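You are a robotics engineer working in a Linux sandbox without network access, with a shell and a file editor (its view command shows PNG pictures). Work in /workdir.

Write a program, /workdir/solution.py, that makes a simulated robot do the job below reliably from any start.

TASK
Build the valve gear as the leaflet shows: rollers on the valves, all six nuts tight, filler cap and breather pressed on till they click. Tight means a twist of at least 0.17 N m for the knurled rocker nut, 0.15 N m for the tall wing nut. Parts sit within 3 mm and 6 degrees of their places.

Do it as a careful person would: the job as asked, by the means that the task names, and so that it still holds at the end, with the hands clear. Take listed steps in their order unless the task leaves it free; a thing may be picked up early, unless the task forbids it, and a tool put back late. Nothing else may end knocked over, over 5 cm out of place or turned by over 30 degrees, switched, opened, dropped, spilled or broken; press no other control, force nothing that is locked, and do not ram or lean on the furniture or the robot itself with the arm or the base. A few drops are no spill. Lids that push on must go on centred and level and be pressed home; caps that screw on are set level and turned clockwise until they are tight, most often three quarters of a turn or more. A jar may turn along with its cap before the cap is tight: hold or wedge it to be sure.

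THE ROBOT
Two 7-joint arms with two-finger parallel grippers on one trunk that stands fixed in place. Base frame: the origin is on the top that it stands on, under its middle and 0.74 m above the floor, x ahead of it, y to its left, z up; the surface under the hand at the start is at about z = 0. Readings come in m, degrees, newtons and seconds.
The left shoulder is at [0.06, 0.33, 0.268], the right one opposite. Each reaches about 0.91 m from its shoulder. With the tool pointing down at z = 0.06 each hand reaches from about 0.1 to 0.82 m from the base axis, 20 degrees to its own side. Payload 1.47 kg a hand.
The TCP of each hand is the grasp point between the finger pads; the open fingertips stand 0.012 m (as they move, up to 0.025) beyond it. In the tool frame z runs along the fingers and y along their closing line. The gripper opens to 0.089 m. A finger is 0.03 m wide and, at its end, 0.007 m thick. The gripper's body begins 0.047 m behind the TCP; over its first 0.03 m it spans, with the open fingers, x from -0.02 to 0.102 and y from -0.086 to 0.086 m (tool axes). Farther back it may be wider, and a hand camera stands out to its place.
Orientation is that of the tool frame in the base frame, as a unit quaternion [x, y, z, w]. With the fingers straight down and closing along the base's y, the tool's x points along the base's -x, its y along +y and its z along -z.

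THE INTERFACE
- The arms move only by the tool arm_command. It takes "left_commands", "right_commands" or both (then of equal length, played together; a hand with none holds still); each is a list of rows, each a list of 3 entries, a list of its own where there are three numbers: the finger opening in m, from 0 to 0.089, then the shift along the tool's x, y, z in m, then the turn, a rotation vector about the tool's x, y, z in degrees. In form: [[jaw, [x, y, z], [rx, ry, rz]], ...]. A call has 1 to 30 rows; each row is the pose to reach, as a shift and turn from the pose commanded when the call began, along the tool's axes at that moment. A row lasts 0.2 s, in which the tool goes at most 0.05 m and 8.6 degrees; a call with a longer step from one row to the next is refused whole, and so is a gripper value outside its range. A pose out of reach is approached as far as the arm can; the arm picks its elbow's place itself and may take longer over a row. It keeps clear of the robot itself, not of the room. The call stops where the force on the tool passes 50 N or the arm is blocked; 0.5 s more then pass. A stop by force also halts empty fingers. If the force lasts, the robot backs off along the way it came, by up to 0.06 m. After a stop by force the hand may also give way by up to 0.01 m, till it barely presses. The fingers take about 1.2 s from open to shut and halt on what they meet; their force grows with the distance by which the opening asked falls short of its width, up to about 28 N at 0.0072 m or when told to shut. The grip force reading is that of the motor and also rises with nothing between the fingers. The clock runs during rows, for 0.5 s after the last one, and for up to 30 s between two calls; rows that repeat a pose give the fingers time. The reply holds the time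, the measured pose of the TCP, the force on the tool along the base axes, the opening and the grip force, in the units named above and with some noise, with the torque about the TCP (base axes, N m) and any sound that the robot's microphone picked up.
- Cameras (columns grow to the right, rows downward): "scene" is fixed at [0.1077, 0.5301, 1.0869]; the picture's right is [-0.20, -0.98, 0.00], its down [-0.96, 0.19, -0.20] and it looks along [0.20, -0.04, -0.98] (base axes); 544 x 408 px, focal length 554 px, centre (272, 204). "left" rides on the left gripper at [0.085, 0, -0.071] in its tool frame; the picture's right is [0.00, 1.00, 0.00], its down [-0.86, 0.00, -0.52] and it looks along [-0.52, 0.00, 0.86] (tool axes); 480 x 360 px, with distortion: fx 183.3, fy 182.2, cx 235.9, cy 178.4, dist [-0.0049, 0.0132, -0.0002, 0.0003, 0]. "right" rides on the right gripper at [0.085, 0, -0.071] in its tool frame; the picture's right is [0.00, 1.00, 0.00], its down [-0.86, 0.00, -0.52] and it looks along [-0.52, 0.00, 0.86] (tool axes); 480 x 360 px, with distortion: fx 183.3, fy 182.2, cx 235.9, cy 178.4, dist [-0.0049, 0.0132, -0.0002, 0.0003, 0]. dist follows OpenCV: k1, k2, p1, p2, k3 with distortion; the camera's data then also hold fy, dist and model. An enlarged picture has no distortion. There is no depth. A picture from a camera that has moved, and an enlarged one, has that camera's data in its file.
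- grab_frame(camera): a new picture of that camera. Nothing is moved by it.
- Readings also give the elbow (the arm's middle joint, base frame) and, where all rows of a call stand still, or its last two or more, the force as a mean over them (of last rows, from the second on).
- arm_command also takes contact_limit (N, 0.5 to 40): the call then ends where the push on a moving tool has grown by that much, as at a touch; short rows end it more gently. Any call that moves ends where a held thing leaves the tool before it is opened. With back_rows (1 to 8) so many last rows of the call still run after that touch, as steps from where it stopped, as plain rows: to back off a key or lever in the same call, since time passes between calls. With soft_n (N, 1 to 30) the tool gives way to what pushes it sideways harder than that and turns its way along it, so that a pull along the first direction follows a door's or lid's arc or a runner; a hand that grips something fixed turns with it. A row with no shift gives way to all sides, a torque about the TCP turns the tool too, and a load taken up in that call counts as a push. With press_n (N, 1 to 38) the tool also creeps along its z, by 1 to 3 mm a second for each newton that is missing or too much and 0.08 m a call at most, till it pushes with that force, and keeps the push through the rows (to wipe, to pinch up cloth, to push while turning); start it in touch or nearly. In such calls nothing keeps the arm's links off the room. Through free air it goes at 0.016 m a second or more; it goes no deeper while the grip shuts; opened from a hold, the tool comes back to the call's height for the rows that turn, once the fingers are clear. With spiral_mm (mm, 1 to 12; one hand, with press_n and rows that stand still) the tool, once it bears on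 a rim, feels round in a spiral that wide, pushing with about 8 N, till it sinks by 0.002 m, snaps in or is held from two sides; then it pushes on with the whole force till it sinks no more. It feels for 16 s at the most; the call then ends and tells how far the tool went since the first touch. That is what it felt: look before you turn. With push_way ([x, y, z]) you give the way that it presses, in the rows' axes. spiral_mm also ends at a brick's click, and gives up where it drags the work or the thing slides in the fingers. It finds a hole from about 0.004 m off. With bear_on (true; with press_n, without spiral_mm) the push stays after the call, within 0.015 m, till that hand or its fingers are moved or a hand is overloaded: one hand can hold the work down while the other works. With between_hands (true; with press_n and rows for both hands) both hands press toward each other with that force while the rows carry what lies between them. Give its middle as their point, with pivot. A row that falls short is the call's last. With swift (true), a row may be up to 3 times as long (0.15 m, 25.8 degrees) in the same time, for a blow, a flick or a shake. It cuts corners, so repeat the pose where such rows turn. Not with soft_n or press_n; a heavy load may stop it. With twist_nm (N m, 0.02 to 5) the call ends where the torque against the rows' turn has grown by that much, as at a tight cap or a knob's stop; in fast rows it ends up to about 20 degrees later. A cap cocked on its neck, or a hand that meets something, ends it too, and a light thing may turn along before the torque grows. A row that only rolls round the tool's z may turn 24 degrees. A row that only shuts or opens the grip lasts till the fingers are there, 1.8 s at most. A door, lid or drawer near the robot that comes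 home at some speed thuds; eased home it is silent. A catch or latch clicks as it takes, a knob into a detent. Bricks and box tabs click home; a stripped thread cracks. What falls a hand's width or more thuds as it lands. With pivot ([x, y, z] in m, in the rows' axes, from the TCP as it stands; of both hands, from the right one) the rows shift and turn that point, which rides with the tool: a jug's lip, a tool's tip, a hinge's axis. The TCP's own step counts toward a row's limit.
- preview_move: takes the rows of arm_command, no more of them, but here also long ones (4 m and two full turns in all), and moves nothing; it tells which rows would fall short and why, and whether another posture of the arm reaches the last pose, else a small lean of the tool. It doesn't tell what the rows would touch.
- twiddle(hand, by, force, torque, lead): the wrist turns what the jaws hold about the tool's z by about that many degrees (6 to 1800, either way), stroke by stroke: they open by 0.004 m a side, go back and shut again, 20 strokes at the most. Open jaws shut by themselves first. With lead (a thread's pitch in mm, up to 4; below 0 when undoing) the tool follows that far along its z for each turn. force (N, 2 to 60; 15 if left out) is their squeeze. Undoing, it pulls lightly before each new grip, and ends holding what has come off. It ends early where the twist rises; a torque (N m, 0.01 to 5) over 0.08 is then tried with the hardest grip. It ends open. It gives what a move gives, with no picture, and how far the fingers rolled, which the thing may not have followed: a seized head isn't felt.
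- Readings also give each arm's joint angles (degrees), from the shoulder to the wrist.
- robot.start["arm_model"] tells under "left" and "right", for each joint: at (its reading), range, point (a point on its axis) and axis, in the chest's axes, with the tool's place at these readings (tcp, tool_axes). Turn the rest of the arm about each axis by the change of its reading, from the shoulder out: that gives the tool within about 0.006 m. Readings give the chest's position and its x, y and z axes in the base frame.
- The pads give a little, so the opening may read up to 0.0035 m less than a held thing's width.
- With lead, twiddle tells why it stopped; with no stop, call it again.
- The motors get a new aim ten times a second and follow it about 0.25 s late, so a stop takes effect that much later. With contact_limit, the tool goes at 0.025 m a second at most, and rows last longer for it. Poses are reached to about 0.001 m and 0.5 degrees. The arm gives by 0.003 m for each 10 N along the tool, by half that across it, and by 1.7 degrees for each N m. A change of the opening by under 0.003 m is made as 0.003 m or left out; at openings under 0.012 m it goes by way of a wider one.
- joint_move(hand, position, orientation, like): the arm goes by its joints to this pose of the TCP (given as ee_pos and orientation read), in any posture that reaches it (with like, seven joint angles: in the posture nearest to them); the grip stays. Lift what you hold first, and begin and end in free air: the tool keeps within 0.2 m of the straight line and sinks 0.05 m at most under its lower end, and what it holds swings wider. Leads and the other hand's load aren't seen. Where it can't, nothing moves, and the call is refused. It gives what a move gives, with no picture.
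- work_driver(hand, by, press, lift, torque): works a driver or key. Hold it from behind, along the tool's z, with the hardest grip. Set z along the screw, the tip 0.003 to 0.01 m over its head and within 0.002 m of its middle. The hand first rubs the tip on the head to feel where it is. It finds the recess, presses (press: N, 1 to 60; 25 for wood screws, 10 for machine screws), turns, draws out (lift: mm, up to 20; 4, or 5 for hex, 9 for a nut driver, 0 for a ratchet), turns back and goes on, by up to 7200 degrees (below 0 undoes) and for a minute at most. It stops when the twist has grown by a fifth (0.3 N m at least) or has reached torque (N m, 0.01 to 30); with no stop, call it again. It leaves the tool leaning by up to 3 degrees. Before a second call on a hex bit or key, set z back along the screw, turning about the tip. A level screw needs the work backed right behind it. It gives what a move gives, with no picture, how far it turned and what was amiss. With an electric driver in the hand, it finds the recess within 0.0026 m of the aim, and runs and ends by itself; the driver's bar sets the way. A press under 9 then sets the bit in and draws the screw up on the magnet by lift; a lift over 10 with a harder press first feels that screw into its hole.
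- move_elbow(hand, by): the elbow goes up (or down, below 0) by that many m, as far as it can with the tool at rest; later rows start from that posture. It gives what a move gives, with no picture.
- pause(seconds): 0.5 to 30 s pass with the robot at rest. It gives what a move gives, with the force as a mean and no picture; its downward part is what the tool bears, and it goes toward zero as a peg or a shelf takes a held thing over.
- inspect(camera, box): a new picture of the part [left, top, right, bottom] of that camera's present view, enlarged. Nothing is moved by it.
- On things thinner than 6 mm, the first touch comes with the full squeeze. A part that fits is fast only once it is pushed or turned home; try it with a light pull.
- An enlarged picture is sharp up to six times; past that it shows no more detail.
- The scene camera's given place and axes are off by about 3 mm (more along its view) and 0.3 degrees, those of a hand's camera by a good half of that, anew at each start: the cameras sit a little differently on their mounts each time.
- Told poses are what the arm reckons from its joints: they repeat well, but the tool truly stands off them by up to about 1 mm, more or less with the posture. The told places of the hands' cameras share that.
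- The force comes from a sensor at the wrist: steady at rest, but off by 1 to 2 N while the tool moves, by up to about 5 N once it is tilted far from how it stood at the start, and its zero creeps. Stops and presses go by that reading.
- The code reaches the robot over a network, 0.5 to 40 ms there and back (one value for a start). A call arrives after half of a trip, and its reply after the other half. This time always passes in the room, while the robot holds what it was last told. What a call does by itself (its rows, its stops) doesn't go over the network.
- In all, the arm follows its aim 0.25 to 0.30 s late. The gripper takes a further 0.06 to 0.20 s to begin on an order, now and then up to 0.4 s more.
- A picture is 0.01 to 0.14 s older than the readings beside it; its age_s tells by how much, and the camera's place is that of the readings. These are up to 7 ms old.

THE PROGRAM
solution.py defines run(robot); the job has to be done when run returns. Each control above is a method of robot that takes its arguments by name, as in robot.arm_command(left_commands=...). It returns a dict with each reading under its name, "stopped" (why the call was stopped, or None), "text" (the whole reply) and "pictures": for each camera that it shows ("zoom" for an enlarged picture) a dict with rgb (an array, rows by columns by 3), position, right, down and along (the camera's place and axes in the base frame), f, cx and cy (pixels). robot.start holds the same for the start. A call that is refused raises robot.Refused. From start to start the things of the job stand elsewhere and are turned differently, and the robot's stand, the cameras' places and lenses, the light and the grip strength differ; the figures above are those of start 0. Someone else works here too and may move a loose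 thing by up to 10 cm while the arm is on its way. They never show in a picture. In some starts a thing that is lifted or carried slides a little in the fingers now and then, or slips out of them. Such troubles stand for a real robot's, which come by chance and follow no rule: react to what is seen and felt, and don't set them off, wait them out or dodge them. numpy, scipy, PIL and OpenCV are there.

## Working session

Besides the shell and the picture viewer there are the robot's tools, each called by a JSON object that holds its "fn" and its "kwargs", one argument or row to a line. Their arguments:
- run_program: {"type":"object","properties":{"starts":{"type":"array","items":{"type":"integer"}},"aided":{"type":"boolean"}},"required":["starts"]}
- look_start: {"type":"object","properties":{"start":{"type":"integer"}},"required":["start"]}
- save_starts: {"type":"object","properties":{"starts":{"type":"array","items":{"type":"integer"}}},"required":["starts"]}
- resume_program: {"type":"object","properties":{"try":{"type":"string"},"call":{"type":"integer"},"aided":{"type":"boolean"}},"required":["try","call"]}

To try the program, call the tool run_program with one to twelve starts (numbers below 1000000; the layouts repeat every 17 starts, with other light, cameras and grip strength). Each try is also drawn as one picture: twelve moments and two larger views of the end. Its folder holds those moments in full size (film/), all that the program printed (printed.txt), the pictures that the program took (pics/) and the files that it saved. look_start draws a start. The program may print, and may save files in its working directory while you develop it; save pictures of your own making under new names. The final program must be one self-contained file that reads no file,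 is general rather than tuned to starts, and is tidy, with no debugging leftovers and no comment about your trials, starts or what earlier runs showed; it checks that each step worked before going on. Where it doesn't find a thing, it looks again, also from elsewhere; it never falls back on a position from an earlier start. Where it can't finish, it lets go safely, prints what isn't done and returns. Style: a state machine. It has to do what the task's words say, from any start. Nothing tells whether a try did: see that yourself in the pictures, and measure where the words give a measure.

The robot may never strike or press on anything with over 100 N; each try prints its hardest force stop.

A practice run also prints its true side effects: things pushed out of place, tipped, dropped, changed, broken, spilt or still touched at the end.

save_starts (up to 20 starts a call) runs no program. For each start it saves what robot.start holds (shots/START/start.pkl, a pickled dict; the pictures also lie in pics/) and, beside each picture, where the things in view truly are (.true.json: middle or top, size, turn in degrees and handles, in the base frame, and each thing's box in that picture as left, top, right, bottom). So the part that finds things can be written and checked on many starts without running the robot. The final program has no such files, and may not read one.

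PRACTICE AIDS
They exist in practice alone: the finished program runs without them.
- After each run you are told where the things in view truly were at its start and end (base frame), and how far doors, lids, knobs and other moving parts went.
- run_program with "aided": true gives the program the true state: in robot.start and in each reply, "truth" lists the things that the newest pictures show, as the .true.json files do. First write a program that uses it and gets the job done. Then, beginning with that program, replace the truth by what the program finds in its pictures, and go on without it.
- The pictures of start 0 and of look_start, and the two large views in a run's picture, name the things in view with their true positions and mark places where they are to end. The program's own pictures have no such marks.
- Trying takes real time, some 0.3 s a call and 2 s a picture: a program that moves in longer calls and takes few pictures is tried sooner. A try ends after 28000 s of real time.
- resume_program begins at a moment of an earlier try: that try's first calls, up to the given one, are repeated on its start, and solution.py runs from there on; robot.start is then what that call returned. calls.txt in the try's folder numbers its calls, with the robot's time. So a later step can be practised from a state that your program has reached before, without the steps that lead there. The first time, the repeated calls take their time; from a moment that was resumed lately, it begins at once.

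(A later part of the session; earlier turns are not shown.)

```bash
cd /workdir; cat dev/src/70_job.py | sed -n 1,330p
```

```text
# ---------------------------------------------------------------- the job

class State(Enum):
    GET_READY = auto()
    SEARCH = auto()
    IDENTIFY = auto()
    CHOOSE = auto()
    MEASURE = auto()
    PLAN = auto()
    DRAG = auto()
    PICK = auto()
    LAY_DOWN = auto()
    FIT = auto()
    FASTEN = auto()
    CHECK = auto()
    RECOVER = auto()
    FINISH = auto()


PATIENCE = 20  # how many setbacks one part may take


class Job:
    """The state machine: each state is a method that does its step, checks it and names the next state."""

    def __init__(self, robot):
        self.bench = Bench([Chain(robot.start, side).foot for side in ("left", "right")])
        self.arm, self.idle_arm = Arm(robot, "left", self.bench), Arm(robot, "right", self.bench)
        self.steps = [(kind, seat) for kind in LEAFLET_ORDER for seat in kind.seats]
        self.part = self.stance = self.origin = self.lost_at = None
        self.to_seat, self.eyes = True, []  # whether the part is bound for its seat; where the bench was searched from
        self.in_way_of = []  # where the parts lie that the chosen one is moved away from
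        self.searches = self.setbacks = self.retries = 0  # since a part was last found, fitted, picked

    @property
    def kind(self):
        return self.steps[0][0]

    @property
    def seat(self):
        return self.bench.station @ self.steps[0][1]

    @property
    def goal(self):
        """The chosen part's seat, or None if it is only to be moved."""
        return self.seat if self.to_seat else None

    def run(self, state=State.GET_READY):
        while state:
            say(f"{self.arm.reply['t']:.0f} cpu{_time.process_time():.0f} {state.name} {len(self.steps)} {self.part.kind.name if self.part else ''}")  #DBG
            checkpoint(self, state)  #DBG
            try:
                state = getattr(self, state.name.lower())()
            except Trouble as trouble:
                say('TROUBLE', state.name, trouble)  #DBG
                self.setbacks += 1
                state = None if state is State.FINISH else State.RECOVER if self.setbacks < PATIENCE else State.FINISH
        if self.steps:
            left = Counter(kind.name for kind, _ in self.steps)
            print("Not done:", ", ".join(f"{name} ({count})" for name, count in left.items()))

    # -- finding the station and the parts

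    def get_ready(self):
        arm, bench = self.arm, self.bench
        self.idle_arm.travel(shift(0.25, -0.6, 0.36) @ tool_down(150))
        for x, y in ((0.36, 0.3), (0.36, 0.05), (0.36, 0.52), (0.44, 0.2)):
            arm.travel(shift(x, y, 0.42) @ tool_down(180, 20))
            wide = arm.picture()
            station = find_station(wide)
            if station is not None:
                bench.station, bench.leaflet, arm.chain.wall = station, find_leaflet(wide, station), station @ WALL
                say('leaflet', show(bench.leaflet))  #DBG
                break
        else:
            raise Trouble("the head is not in sight")
        bench.parts = [Part(kind, bench.station @ home) for kind in LEAFLET_ORDER for home in kind.homes]
        self.spot(wide, [COVERS, GASKETS])
        views = []
        for yaw in (180, 90, 0, 270):
            views.append(arm.look(corners(HEAD, bench.station), 0.27, 0.0, [v.eye for v in views[-1:]], yaw, at=HEAD))
        bench.station, arm.mount = calibrate(views, bench.station)
        say('calibrated', show(bench.station), (arm.mount[:3, 3] / MM).round(1))  #DBG
        for part, home in zip(bench.parts, (home for kind in LEAFLET_ORDER for home in kind.homes)):
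            part.T = bench.station @ home
        return State.SEARCH

    def search(self):
        """Looks the bench over, each time from other places; after the first time, only till nothing is missing."""
        arm, bench, earlier = self.arm, self.bench, list(self.eyes)
        grid = carry(bench.station, box_of_shifts((340, 340, 0), 20) + 0.012 * Z)
        grid = grid[bench.within(grid) & bench.covers(grid) & (grid[:, 0] > -0.02)]
        grid = grid[HEAD.solids.at(bench.station).distance(grid) > 0]
        close = np.linalg.norm(grid[:, None] - grid, axis=2) < 0.13
        urge = np.ones(len(grid))
        if self.lost_at is not None:
            urge += 20 * np.exp(-0.5 * (np.linalg.norm(grid - self.lost_at, axis=1) / 0.07) ** 2)
        self.searches, self.setbacks = self.searches + 1, self.setbacks + 1
        if self.searches > 1:
            bench.mirages = []
        while (close @ urge).max() > 2.5 and (not earlier or bench.missing()):
            i = np.argmax((close @ urge) * (1 - 0.5 * np.linalg.norm(grid - arm.T[:3, 3], axis=1)))
            targets = grid[close[i] & (urge > 0)]
            urge[close[i]] = np.maximum(0, urge[close[i]] - 0.35)
            try:
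                picture = arm.look(np.vstack([targets, grid[i]]), 0.33, 0.06, earlier[-12:], opening=0.03)
            except Trouble:
                urge[close[i]] = 0
                continue
            self.eyes.append(picture.eye)
            self.spot(picture, self.sought())
            seen = np.ones(len(grid), bool)
            for offset in (0.03 * X, -0.03 * X, 0.03 * Y, -0.03 * Y):
                seen &= picture.inside(picture.project(grid + offset)) & ~picture.hand.hide(grid + offset, picture.eye)
            fixed = bench.solids(*bench.loose())
            urge[seen & ~fixed.hide(grid + 0.015 * Z, picture.eye)] = 0
        self.lost_at = None
        if self.searches > 1 and bench.missing():
            self.search_station()
        return State.IDENTIFY

    def search_station(self):
        """Notes guesses at where a missing part is: on a stand, in its seat or somewhere on the head."""
        bench = self.bench
        picture = self.arm.look(corners(HEAD, bench.station), 0.25, 0.01, self.eyes[-1:], opening=0.03, at=HEAD)
        self.eyes.append(picture.eye)
        for kind in bench.missing():
            stands = [bench.station @ home for home in kind.homes] + ([self.seat] if kind is self.kind else [])
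            guesses = guesses_on_head(picture, kind, bench) if kind.is_small else []
            for guess in guesses + [Part(kind, T, 0.7) for T in stands]:
                bench.note(guess)

    def sought(self, *also):
        """The kinds that an unknown thing may be: those that are missing, and small ones that may have been moved."""
        return [kind for kind in LEAFLET_ORDER if kind in (*also, *self.bench.missing())
                or kind.is_small and not kind.homes and self.bench.loose(kind)]

    def spot(self, picture, kinds):
        """Notes the parts that a picture just taken shows, enlarging each small thing to tell what it is."""
        bench, tried, more = self.bench, [], True
        while more:
            more = False
            for pixel, length, choice in list(sightings(picture, bench, kinds)):
                point = picture.on_level(pixel, 0.01)
                if (not choice or not bench.covers(point[None])[0]
                        or any(span(pixel, at) < 4 and set(choice) <= set(others) for at, others in tried)):
                    continue
                tried.append((pixel, choice))
                view = self.arm.picture(point[None], length / 2 * MM + 0.02) if choice[0].is_small else picture
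                part = recognised([view], choice, point, length, bench, bench.solids(*bench.unsure()))
                more |= bench.note(part) and part.is_sure

    def identify(self):
        """While a part is missing, takes a close look at the things that may be it."""
        bench = self.bench
        say('known:', *(f'{p.kind.name[-5:]} {(p.centre / MM).round().astype(int).tolist()} {p.clarity:.2f};' for p in bench.loose() if not p.kind.homes))  #DBG
        doubtful = [part for part in bench.loose() if not part.is_sure or not part.measured and not part.stands
                    and (bench.surplus(part.kind) > 0 or self.searches > 2)]
        if bench.missing() and doubtful:
            self.examine(min(doubtful, key=lambda part: abs(part.clarity - 1) - 0.3 * (part.kind in bench.missing())))
            return State.IDENTIFY
        bench.parts = [part for part in bench.parts if part.is_sure]
        if bench.missing() and self.searches < 2:
            return State.SEARCH
        if not bench.loose(self.kind):
            raise Trouble(f"no {self.kind.name} is in sight")
        self.searches = 0
        return State.CHOOSE

    def choose(self):
        if not self.steps or self.setbacks >= PATIENCE:
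            return State.FINISH
        parts = self.bench.loose(self.kind)
        if not parts:
            return State.SEARCH
        self.part = min(parts, key=lambda part: (span(part.centre, self.seat[:3, 3]) > 0.06,
                                                 part.setbacks - part.measured - part.clarity))
        self.to_seat, self.in_way_of = True, []
        return State.MEASURE

    def measure(self):
        """Finds the exact pose of the chosen part, and of the parts beside it."""
        kind = self.part.kind
        for part in [self.part] + self.bench.neighbours(self.part, 0.03):
            if not part.measured and (part is self.part or not part.stands):
                self.examine(part)
            if self.part not in self.bench.loose(kind):
                return State.CHOOSE
        return State.PLAN

    def examine(self, part):
        """Fits a part to close pictures from several sides. It may turn out to be another kind, or not to be there."""
        arm, bench, kind = self.arm, self.bench, part.kind
        others, pictures = bench.solids(part, *bench.unsure()), []

        def look(guess):
            pictures.append(arm.look(corners(guess.shape, guess.T), 0.17 + 1.2 * guess.shape.reach,
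                                     0.015 if guess.is_sure else 0.03, [p.eye for p in pictures], at=part, opening=0.04))

        look(part)
        look(part)
        fit = standing_fit(pictures, part, others) if part.stands else full_fit(pictures, kind, part.centre, bench, others)
        say('  examined', kind.name, [p.name for p in pictures], fit, 'from', show(part.T))  #DBG
        found = Part(kind, tidied(kind, fit.T), fit.clarity(kind))
        if found.clarity < 1.2 and kind.is_small:
            other = recognised(pictures, [k for k in self.sought(kind) if k.is_small], part.centre, 50, bench, others)
            found = max(found, other, key=lambda guess: guess.clarity)
        if found.is_sure and tilt_of(found.T) > 2:
            with suppress(Trouble):
                look(found)
            fit = polished(pictures, found.shape, [found.T], bench, others)
            found.T = tidied(found.kind, fit.T)
            say('  third view', pictures[-1].name, fit)  #DBG
        bench.forget(part)
        if found.is_sure and found.kind.is_small and not bench.can_lie(found): say('  impossible', found.kind.name, show(found.T), found.clarity)  #DBG
        if bench.is_known(found) or not found.is_sure or found.kind.is_small and not bench.can_lie(found):
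            self.lost_at = part.centre if part.is_sure else self.lost_at
            return
        bench.mirages.pop()
        bench.parts.append(part)
        part.kind, part.clarity, part.measured = found.kind, found.clarity, True
        part.T = shift(z=max(0.0, -carry(found.T, found.shape.cloud)[:, 2].min())) @ found.T

    # -- taking a part

    def plan(self):
        """Chooses a grasp: straight to the seat if one serves, else by way of a free spot. Where there is no good
        one, a neighbour is moved first or the part is dragged into the open."""
        arm, bench, part = self.arm, self.bench, self.part
        if self.to_seat and sits(part.kind, part.T, self.seat) and (part.is_fast or not part.kind.fastening):
            return self.next_step()
        if is_on_stud(part, self.goal):
            part.T = shift(*self.seat[:2, 3], part.T[2, 3]) @ turn(Z, yaw_of(part.T))
        around = [other for other in bench.neighbours(part, 0.1) if not other.stands and part.setbacks < 3]
        beside = [other for other in bench.neighbours(part, 0.03) if other in around]
        for other in beside:
            if lies_on(other, part):
                return self.move_first(other)
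        grasp = at_part(arm, part, self.goal)
        if not grasp or grasp.doubt + part.setbacks > 4.5:
            freed = beside and at_part(arm, part, None, *beside)
            if freed and freed.doubt < (grasp.doubt - 2 if grasp else 4.5):
                return self.move_first(beside[0])
            self.stance = part.kind.is_small and not part.stands and not is_on_stud(part, self.goal) and at_drag(arm, part)
            if self.stance:
                say('  plan drag', show(self.stance.T), self.stance.pull.round(3), 'grasp', grasp and round(grasp.doubt, 1), round(self.stance.cost, 1))  #DBG
                return State.DRAG
        if grasp:
            self.stance, self.to_seat = grasp, grasp.to_seat
            say('  plan', 'seat' if self.to_seat else 'move', show(self.stance.T), 'G', show(self.stance.G), 'w', self.stance.width, 'open', self.stance.opening, round(self.stance.doubt, 1), round(self.stance.cost, 1))  #DBG
            return State.PICK
        if around:
            return self.move_first(around[0])
        part.setbacks, part.measured = part.setbacks + 1, False
        raise Trouble(f"no grasp reaches the {part.kind.name}")

    def move_first(self, other):
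        """Turns to a part that is in the way of the chosen one."""
        self.part.setbacks, self.part.measured = self.part.setbacks + 1, False
        self.in_way_of.append(self.part.centre)
        self.part, self.to_seat = other, False
        return State.MEASURE

    def drag(self):
        """Sets the shut fingertips lightly on the part and draws it along the bench; it is then looked for anew."""
        arm, part, stance = self.arm, self.part, self.stance
        self.bench.failed_tools.append(stance.T)
        above, *then = drag_path(stance)
        arm.travel(above, then, 0.0, stance.bend)
        part.measured = False
        if arm.feel(shift(z=0.008) @ stance.T, 5, 0.004):
            raise Trouble(f"the fingers do not reach the {part.kind.name}")
        arm.feel(shift(z=-0.004) @ stance.T, 3)
        say('  touched', ((arm.T - stance.T)[:3, 3] / MM).round(1), arm.force)  #DBG
        arm.go(shift(z=-0.0015) @ arm.aim)
        say('  pressing', arm.force)  #DBG
        arm.feel(pose(stance.pull) @ arm.aim, 12, 0.004)
        say('  dragged', ((arm.T - stance.T)[:3, 3] / MM).round(1), arm.force, arm.reply['stopped'])  #DBG
        part.T = pose((arm.T - stance.T)[:3, 3] * (1, 1, 0)) @ part.T
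        arm.feel(shift(z=0.05) @ arm.aim, 12, 0.005)
        self.lose(part)
        return State.SEARCH

    def pick(self):
        arm, bench, part, grasp = self.arm, self.bench, self.part, self.stance
        bench.failed_tools.append(grasp.T)
        stays, (above, *then) = is_on_stud(part, self.goal), pick_path(part, self.goal, grasp.T)
        arm.travel(above, then, grasp.opening, grasp.bend)
        picture, others = arm.picture(corners(part.shape, part.T), 0.015), bench.solids(part)
        start = slide([picture], part.shape, part.T, box_of_shifts((2, 2, 0), 1), 0.8, others)
        fit = Fit.of([picture], part.shape, start, stiffness((1.5, 1.5, 0.3, 0.1, 0.1, 1.5)), others, prior=part.T)
        say('  pre-grasp', picture.name, fit, ((fit.T[:3, 3] - part.T[:3, 3]) / MM).round(1))  #DBG
        part.measured = False
        if fit.edges < part.kind.plain - 0.1:
            bench.failed_tools.pop()
            raise Trouble(f"the {part.kind.name} is no longer where it was")
        tool, part.T = fit.T @ inverse(part.T) @ grasp.T, fit.T
        arm.go(shift(z=0.012) @ lifted(tool, 0.015))
        if not arm.feel(lifted(tool, 0.015), 5, 0.004):
            arm.feel(tool, 5, 0.003)
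        if arm.off(tool) > 0.003:
            raise Trouble(f"the fingers were stopped {arm.off(tool):.3f} m short of the {part.kind.name}")
        arm.jaw(0.0)
        say('  gripped', arm.width, arm.force, ((arm.T[:3, 3] - tool[:3, 3]) / MM).round(1))  #DBG
        if not grasp.width - 0.005 < arm.width < grasp.width + (0.003 if self.to_seat else 0.007):
            part.setbacks += arm.width < 0.002
            raise Trouble(f"the fingers did not close on the {part.kind.name}")
        hold = inverse(arm.T) @ tool @ inverse(grasp.G)
        hold[1, 3] = inverse(grasp.G)[1, 3]
        arm.load, arm.hold, arm.held_width = part, hold, grasp.width
        self.origin, self.retries = part.T, 0
        if stays:
            return State.FASTEN
        if arm.feel(shift(z=0.03) @ arm.aim, 12, 0.004):
            raise Trouble(f"the {part.kind.name} did not come up")
        bench.failed_tools.pop()
        arm.go(shift(z=0.025) @ arm.aim)
        self.measure_hold()
        return State.FIT if self.to_seat else State.LAY_DOWN

    def measure_hold(self, margin=0.015):
        """Finds how the part sits in the fingers, which it may have slid in; gives the picture."""
        arm, part = self.arm, self.arm.load
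        shape, others = part.shape, self.bench.solids(part)
        if arm.width < arm.held_width - 0.0055:
            raise Trouble(f"the {part.kind.name} has slipped")
        picture = arm.picture(corners(shape, part.T), margin)
        fit = Fit.of([picture], shape, part.T, stiffness((0.6, 0.2, 0.3, 0.2, 0.2, 0.5), arm.T), others)
```

```bash
cd /workdir; cat dev/src/70_job.py | sed -n 330,640p
```

```text
        fit = Fit.of([picture], shape, part.T, stiffness((0.6, 0.2, 0.3, 0.2, 0.2, 0.5), arm.T), others)
        poses = [about_centre(shape, part.T, arm.T[:3, 1] * a) for a in (0, -6, 6, -14, 14, -25, 25, -40, 40)]
        poses = best_shifts([picture], shape, poses, box_of_shifts((12, 0, 12), 1.5, arm.T), 1.2, others, 2)
        pads = arm.T @ shift(z=fingertip(arm.width) - 0.003)
        slid = best_of([Fit.of([picture], shape, T, stiffness((4, 0.4, 4, 1, 8, 2), arm.T), others) for T in poses]
                       + [Fit.of([picture], shape, pads @ turn(X, a) @ inverse(pads) @ part.T,
                                 stiffness((3, 1, 3, 3, 6, 3), arm.T), others,
                                 tolerances=(4, 4, 3, 3, 2, 2, 1.5, 1, 0.7, 0.5)) for a in part.kind.rolls])
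        say('  true', true_of(picture, part))  #DBG
        say('  hold', picture.name, *(f'{f} {((inverse(arm.T) @ f.T - arm.hold)[:3, 3] / MM).round(1)} {spin_of(inverse(arm.T) @ f.T @ inverse(arm.hold)).round(1)}' for f in (fit, slid)))  #DBG
        if slid.merit > fit.merit + (0 if fit.edges < min(part.kind.plain, slid.edges - 0.18) else 70):
            self.to_seat &= part.stands or span(spin_of(slid.T @ inverse(fit.T))) < 12
            fit = slid
        if fit.edges < part.kind.plain - 0.2:
            raise Trouble(f"the {part.kind.name} does not show in the fingers")
        arm.hold, part.T = inverse(arm.T) @ fit.T, fit.T
        return picture

    def let_go(self, opening, rise=0.05):
        """Opens the fingers and draws them up gently, giving way to what they then bear on."""
        arm, top = self.arm, self.arm.aim[2, 3] + rise
        arm.load = None
        arm.jaw(opening)
        for limit in (8, 12, 18, 25):
            arm.go(pose(arm.T[:3, 3] + np.clip(arm.force, -3, 3) * (1, 1, 0) * 0.1 * MM, arm.aim[:3, :3]))
            if not arm.feel(raised(arm.aim, top), limit, 0.005):
                return
            say('  caught', show(arm.T), arm.force)  #DBG
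        raise Trouble("the fingers are caught")

    def lay_down(self):
        """Lays the part on a free spot, to take it better from there."""
        arm, part, found = self.arm, self.arm.load, at_rest(self.arm, self.in_way_of)
        if not found:
            raise Trouble(f"there is no place to lay the {part.kind.name}")
        self.bench.failed_tools.append(found.T)
        arm.travel(shift(z=0.04) @ found.T, [found.T])
        arm.feel(shift(z=-0.002) @ found.T, 3, 0.003)
        say('  laid', show(part.T), arm.force)  #DBG
        self.bench.failed_tools.pop()
        part.T, part.moves = self.bench.levelled(part.shape, part.T), part.moves + 1
        self.setbacks += 1
        self.let_go(found.opening)
        return State.CHOOSE

    # -- fitting a part

    def fit(self):
        """Lines the part up over its seat by sight and lowers it until it bears."""
        arm, bench, part, kind = self.arm, self.bench, self.part, self.kind
        if self.retries:
            self.measure_hold()
        self.stance = at_seat(arm, kind, self.seat, inverse(arm.hold), arm.held_width, Relief(bench.solids(part)), 3 * MM)
        if not self.stance:
            return State.LAY_DOWN
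        path = seat_path(kind, self.stance.T)
        arm.travel(path[0], path[1:])
        seat, arm.sounds = self.seat, ""
        for _ in range(1 if kind.fall else 2):
            seat = self.line_up(seat)
            arm.feel(shift(z=kind.fall or -0.002) @ seat @ inverse(arm.hold), 6)
            say(f'  lowered to {(part.T[2, 3] - seat[2, 3]) / MM:.1f}', arm.force, arm.reply['left_torque'], (arm.reply['stopped'] or '')[:40])  #DBG
            if self.is_threaded(seat) if kind.fall else self.goes_in(seat):
                return State.FASTEN
            arm.go(shift(z=max(0.004, seat[2, 3] + kind.entry + 0.006 - part.T[2, 3])) @ arm.aim, step=0.01)
        raise Trouble(f"the {kind.name} does not go home")

    def goes_in(self, seat):
        """Whether the part is in its hole or on its stud; where it bears on the rim, feels round for the way in."""
        kind, wiggle = self.kind, np.linspace(0.5, 2.5, 25) * np.sin(np.linspace(0, 6 * np.pi, 25))
        wanted = seat[2, 3] + (kind.entry - 0.002 if kind.fastening else 0.002)
        if kind is RODS and not self.taps_in(seat):
            return False
        for options in [{"spiral_mm": 3}] + ([] if kind.is_round else [{"turns": wiggle}]):
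            if self.part.T[2, 3] > wanted:
                self.arm.push(6, **options)
                say(f'  {list(options)[0]} to {(self.part.T[2, 3] - seat[2, 3]) / MM:.1f}', self.arm.reply['stopped'], self.arm.force)  #DBG
        return seat[2, 3] - 0.005 < self.part.T[2, 3] < wanted

    def taps_in(self, seat):
        """Whether a rod gets past the rim of its hole. It is lifted from try to try: dragging would turn it in the pads."""
        arm, below_rim = self.arm, seat[2, 3] + self.kind.entry - 0.008
        home = shift(z=-0.002) @ seat @ inverse(arm.hold)
        for heading in (0, 180, 90, 270):
            if self.part.T[2, 3] > below_rim:
                tool = pose(spin(Z * (yaw_of(home) + heading)) @ X * 2 * MM) @ home
                arm.go(shift(z=0.006) @ arm.aim)
                arm.go(raised(tool, arm.aim[2, 3]))
                arm.feel(tool, 4)
                say(f'  tap {heading} to {(self.part.T[2, 3] - seat[2, 3]) / MM:.1f}', arm.force)  #DBG
        return self.part.T[2, 3] < below_rim

    def is_threaded(self, seat):
        """Whether both holes of the gasket are on their studs. It gives way in the pads, so only a look tells."""
        self.measure_hold()
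        say('  holes', ((carry(self.part.T, np.outer(END_STUDS, Y) * MM)[:, 2] - seat[2, 3]) / MM).round(1), self.arm.width)  #DBG
        return carry(self.part.T, np.outer(END_STUDS, Y) * MM)[:, 2].max() < seat[2, 3] + self.kind.entry - 0.0035

    def line_up(self, seat):
        """Brings the part just above its seat, measuring both in one picture; gives the seat as seen from there."""
        arm, bench, part, kind = self.arm, self.bench, self.part, self.kind
        over = shift(z=kind.entry + 0.005)
        for _ in range(4):
            seat = nearest_likeness(kind, seat, part.T)
            tool = over @ seat @ inverse(arm.hold)
            arm.go(pose((*tool[:2, 3], max(tool[2, 3], arm.T[2, 3])), tool[:3, :3]), step=0.02)
            if arm.off(tool) > 0.003 and arm.feel(tool, 4, 0.004):
                arm.go(shift(z=0.01) @ arm.aim)
            picture = self.measure_hold(0.04)
            if not self.to_seat:
                raise Trouble(f"the {kind.name} has turned in the fingers")
            head = Fit.of([picture], HEAD, bench.station, stiffness((1.5, 1.5, 0.5, 0.15, 0.15, 0.2)), bench.solids(HEAD))
            seat = nearest_likeness(kind, head.T @ self.steps[0][1], part.T)
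            error = np.abs(corners(part.shape, over @ seat) - corners(part.shape, part.T))[:, :2].max()
            say('  head', head, ((head.T - bench.station)[:3, 3] / MM).round(1), f'error {error / MM:.1f}')  #DBG
            if error < 0.003:
                arm.go(over @ seat @ inverse(arm.hold))
                return seat
        raise Trouble(f"the {kind.name} cannot be lined up")

    def fasten(self):
        """Makes the part fast or just lets it go; one that has to fall the last bit is then measured anew."""
        getattr(self, self.kind.fastening or ("slip_out" if self.kind.fall else "leave"))()
        if self.kind.fall:
            self.part.T, self.setbacks = shift(z=-self.kind.fall / 2) @ self.part.T, self.setbacks + 1
            return State.CHOOSE
        return State.CHECK

    def leave(self):
        self.let_go(self.stance.opening)

    def slip_out(self):
        """Lets the gasket fall. The inner finger has no room beside the rockers, so it leans out before it rises."""
        arm, opening = self.arm, self.stance.opening
        arm.load = None
        arm.jaw(opening)
        tips = carry(arm.aim, (0, 0, fingertip(opening) - 0.005))
        along = self.seat[:3, 1] * np.sign(carry(inverse(self.seat), tips)[0])
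        arm.feel(pose(tips) @ turn(along, 10) @ pose(-tips) @ arm.aim, 10)
        say('  leant', show(arm.T), arm.force, arm.width, arm.reply['stopped'])  #DBG
        arm.feel(arm.aim @ shift(z=-0.03), 10, 0.003)
        say('  slipped out', show(arm.T), arm.force, arm.width, arm.reply['stopped'])  #DBG
        self.let_go(opening, 0.03)

    def twiddle(self):
        """Runs a knurled nut down its stud till it is tight, setting the hand to the nut's height now and then."""
        arm, part, bottom = self.arm, self.part, self.seat[2, 3]
        arm.load, height, grip = None, min(part.T[2, 3] - bottom, NUT_THREAD), self.kind.grips[0]
        above_nut = (grip.middle[2] - grip.depth) * MM + fingertip(grip.width * MM)
        for _ in range(12):
            reply = arm.call("twiddle", hand=arm.side, by=540, lead=NUT_PITCH / MM, torque=self.kind.torque + 0.05)
            say('  twiddle', show(arm.T), f'{((arm.T @ arm.hold)[2, 3] - self.seat[2, 3]) / MM:.1f}', reply.get('fingers rolled'), reply['stopped'], arm.sounds, arm.width)  #DBG
            height = max(0.0, height - NUT_PITCH * reply["fingers rolled"] / 360)
            part.T = pose((*part.T[:2, 3], bottom + height), part.T[:3, :3])
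            part.is_fast = "torque asked for" in (reply["stopped"] or "")
            if reply["stopped"]:
                break
            arm.go(shift(z=part.T[2, 3] + above_nut - arm.T[2, 3]) @ arm.aim, arm.width)
        self.let_go(max(self.stance.opening, arm.width))
        if not part.is_fast:
            raise Trouble(f"the {part.kind.name} does not get tight")

    def strokes(self):
        """Screws a wing nut down by half turns, taking the fingers off and back in between, till it is tight."""
        arm, part, axis = self.arm, self.part, self.arm.aim
        arm.load = None
        for _ in range(30):
            gone = wrap(spin_of(inverse(axis) @ arm.aim)[2] - 90) + 90
            if gone > 150:
                axis, gone = shift(z=-WING_PITCH / 2) @ axis, gone - 180
                arm.jaw(0.02)
                arm.rows([(0.02, (0, 0, -0.02), (0, 0, 0))] * 2)
                if arm.T[2, 3] < axis[2, 3] + 0.015:
                    break
                arm.rows([(0.02, (0, 0, 0), (0, 0, -19.9 * k)) for k in range(1, 10)])
                arm.go(axis @ turn(Z, gone))
                arm.jaw(0.0)
            if arm.width < 0.003:
                break
            turns = np.linspace(0, min(180 - gone, 179.5), 10)[1:]
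            reply = arm.rows([(0.0, (0, 0, WING_PITCH * a / 360), (0, 0, a)) for a in turns], twist_nm=0.1)
            say('  stroke', show(arm.T), f'{((arm.T @ arm.hold)[2, 3] - self.seat[2, 3]) / MM:.1f}', arm.force, arm.torque, (reply['stopped'] or '')[:60])  #DBG
            part.is_fast = bool(reply["stopped"]) and self.nip_up()
            part.T = arm.T @ arm.hold
            if part.is_fast:
                break
        self.let_go(0.02)
        if not part.is_fast:
            raise Trouble(f"the {part.kind.name} does not get tight")

    def nip_up(self):
        """Turns on in small steps; tells whether the twist at rest has passed that of a tight nut."""
        arm = self.arm
        for _ in range(10):
            arm.rows([(0.0, (0, 0, 0), (0, 0, min(k, 3))) for k in range(1, 7)])
            twist = arm.torque[2] + np.cross(arm.T[:3, 3] - self.seat[:3, 3], arm.force)[2]
            say('   nip', show(arm.T), arm.force, arm.torque, f'{twist:.3f}', arm.reply['stopped'], arm.sounds)  #DBG
            if arm.torque[2] > self.kind.torque + 0.06:
                return True
        return False

    def press(self):
        """Presses the part on till it clicks: in the fingers and, if that does not do, with their shut tips."""
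        arm, part = self.arm, self.part
        part.is_fast = self.clicks(15, 20, 25)
        part.T = pose((*part.T[:2, 3], self.seat[2, 3]), part.T[:3, :3])
        self.let_go(self.stance.opening, 0.04)
        if part.is_fast:
            return
        tips = pose(carry(part.T, (0, 0, part.shape.cloud[:, 2].max() + fingertip(0.0))), arm.aim[:3, :3])
        arm.jaw(0.0)
        arm.go(shift(z=0.016) @ tips)
        arm.feel(shift(z=-0.004) @ tips, 4)
        part.is_fast = arm.T[2, 3] < tips[2, 3] + 0.007 and self.clicks(25, 31, 37)
        arm.go(shift(z=0.04) @ arm.aim, step=0.015)
        if not part.is_fast:
            raise Trouble(f"the {part.kind.name} does not click")

    def clicks(self, *forces):
        """Presses down ever harder, till the click is heard; tells whether it was."""
        for force in forces:
            if "snap" not in self.arm.sounds:
                self.arm.push(force)
                say('  press', force, f'{(self.part.T[2, 3] - self.seat[2, 3]) / MM:.1f} {self.arm.T[2, 3] / MM:.1f}', self.arm.force, self.arm.sounds)  #DBG
        return "snap" in self.arm.sounds

    def check(self):
        """Looks whether the part, now let go, sits in its place; if that is not plain, also from other sides."""
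        arm, part, kind = self.arm, self.part, self.kind
        seat, others = nearest_likeness(kind, self.seat, part.T), self.bench.solids(part)
        part.T, pictures = seat, [arm.picture(corners(part.shape, seat), 0.02)]
        while True:
            slack = (1.5, 1.5, 1, 1, 1, 4) if len(pictures) == 1 else (3, 3, 3, 3, 3, 6)
            fit = Fit.of(pictures, part.shape, seat, stiffness(slack), others)
            say('  check', [p.name for p in pictures], fit, ((fit.T - seat)[:3, 3] / MM).round(1), true_of(pictures[-1], part))  #DBG
            if fit.edges > kind.plain + (0.1, 0.0, -0.05)[len(pictures) - 1] and sits(kind, fit.T, seat):
                return self.next_step()
            if len(pictures) == 3:
                raise Trouble(f"the {kind.name} does not sit in its place")
            eyes = [picture.eye for picture in pictures]
            pictures.append(arm.look(corners(part.shape, seat), 0.17 + part.shape.reach, 0.015, eyes, at=part))

    def next_step(self):
        self.part.fitted, self.part, self.setbacks = True, None, 0
        self.steps.pop(0)
        return State.CHOOSE

    # -- when a step has failed

    def recover(self):
        """Goes on with the part if it is still in the fingers; else takes the hand away and looks for the part."""
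        arm, bench, part = self.arm, self.bench, self.arm.load
        if bench.station is None:
            return State.GET_READY
        if part:
            arm.jaw(0.0)
            say('  holding', arm.width, arm.sounds, show(arm.T))  #DBG
        if part and arm.width > 0.002:
            self.retries += 1
            if arm.T[2, 3] < 0.2 and arm.feel(shift(z=0.04) @ arm.aim, 12, 0.004):
                self.let_go(min(arm.width + 0.008, WIDEST))
                return State.CHOOSE
            is_sound = arm.width > arm.held_width - 0.0055
            return State.FIT if is_sound and self.to_seat and self.retries % 3 == 1 else State.LAY_DOWN
        arm.load = None
        if part:
            seats = [nearest_likeness(part.kind, self.seat, part.T)] if part.kind is self.kind else []
            self.lose(part, self.origin, *seats)
        elif self.part in bench.parts:
            self.part.setbacks += 0.5
            if self.part.setbacks > 2.5 and not self.part.stands and not self.part.is_fast:
                bench.forget(self.part)
        if arm.T[2, 3] < 0.2:
            if not part and arm.opening < 0.001 < arm.width:
                arm.jaw(min(arm.width + 0.008, WIDEST))
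            clear = arm.aim @ shift(z=-0.04)
            if arm.feel(clear, 10, 0.005):
                arm.feel(clear, 25, 0.005)
        return State.IDENTIFY if part else State.CHOOSE

    def lose(self, part, *catches):
        """Notes where a part that has left the fingers is to be looked for: first where it may have dropped straight in."""
        self.bench.parts.remove(part)
        self.bench.mirages, self.lost_at, self.part = [], part.centre * (1, 1, 0), None
        for T in catches:
            if span(T[:2, 3], part.T[:2, 3]) < 0.04:
                self.bench.note(Part(part.kind, T, 1.0))

    def finish(self):
        """Puts down whatever is still in the fingers and takes the hand clear of the work."""
        arm = self.arm
        if arm.load:
            with suppress(Trouble):
                self.lay_down()
        if arm.load:
            with suppress(Trouble):
                arm.feel(shift(z=-arm.aim[2, 3]) @ arm.aim, 4, 0.005)
            self.let_go(min(arm.width + 0.012, WIDEST))
        arm.go(raised(arm.aim, 0.25))
        return None


def run(robot):
    Job(robot).run()
```

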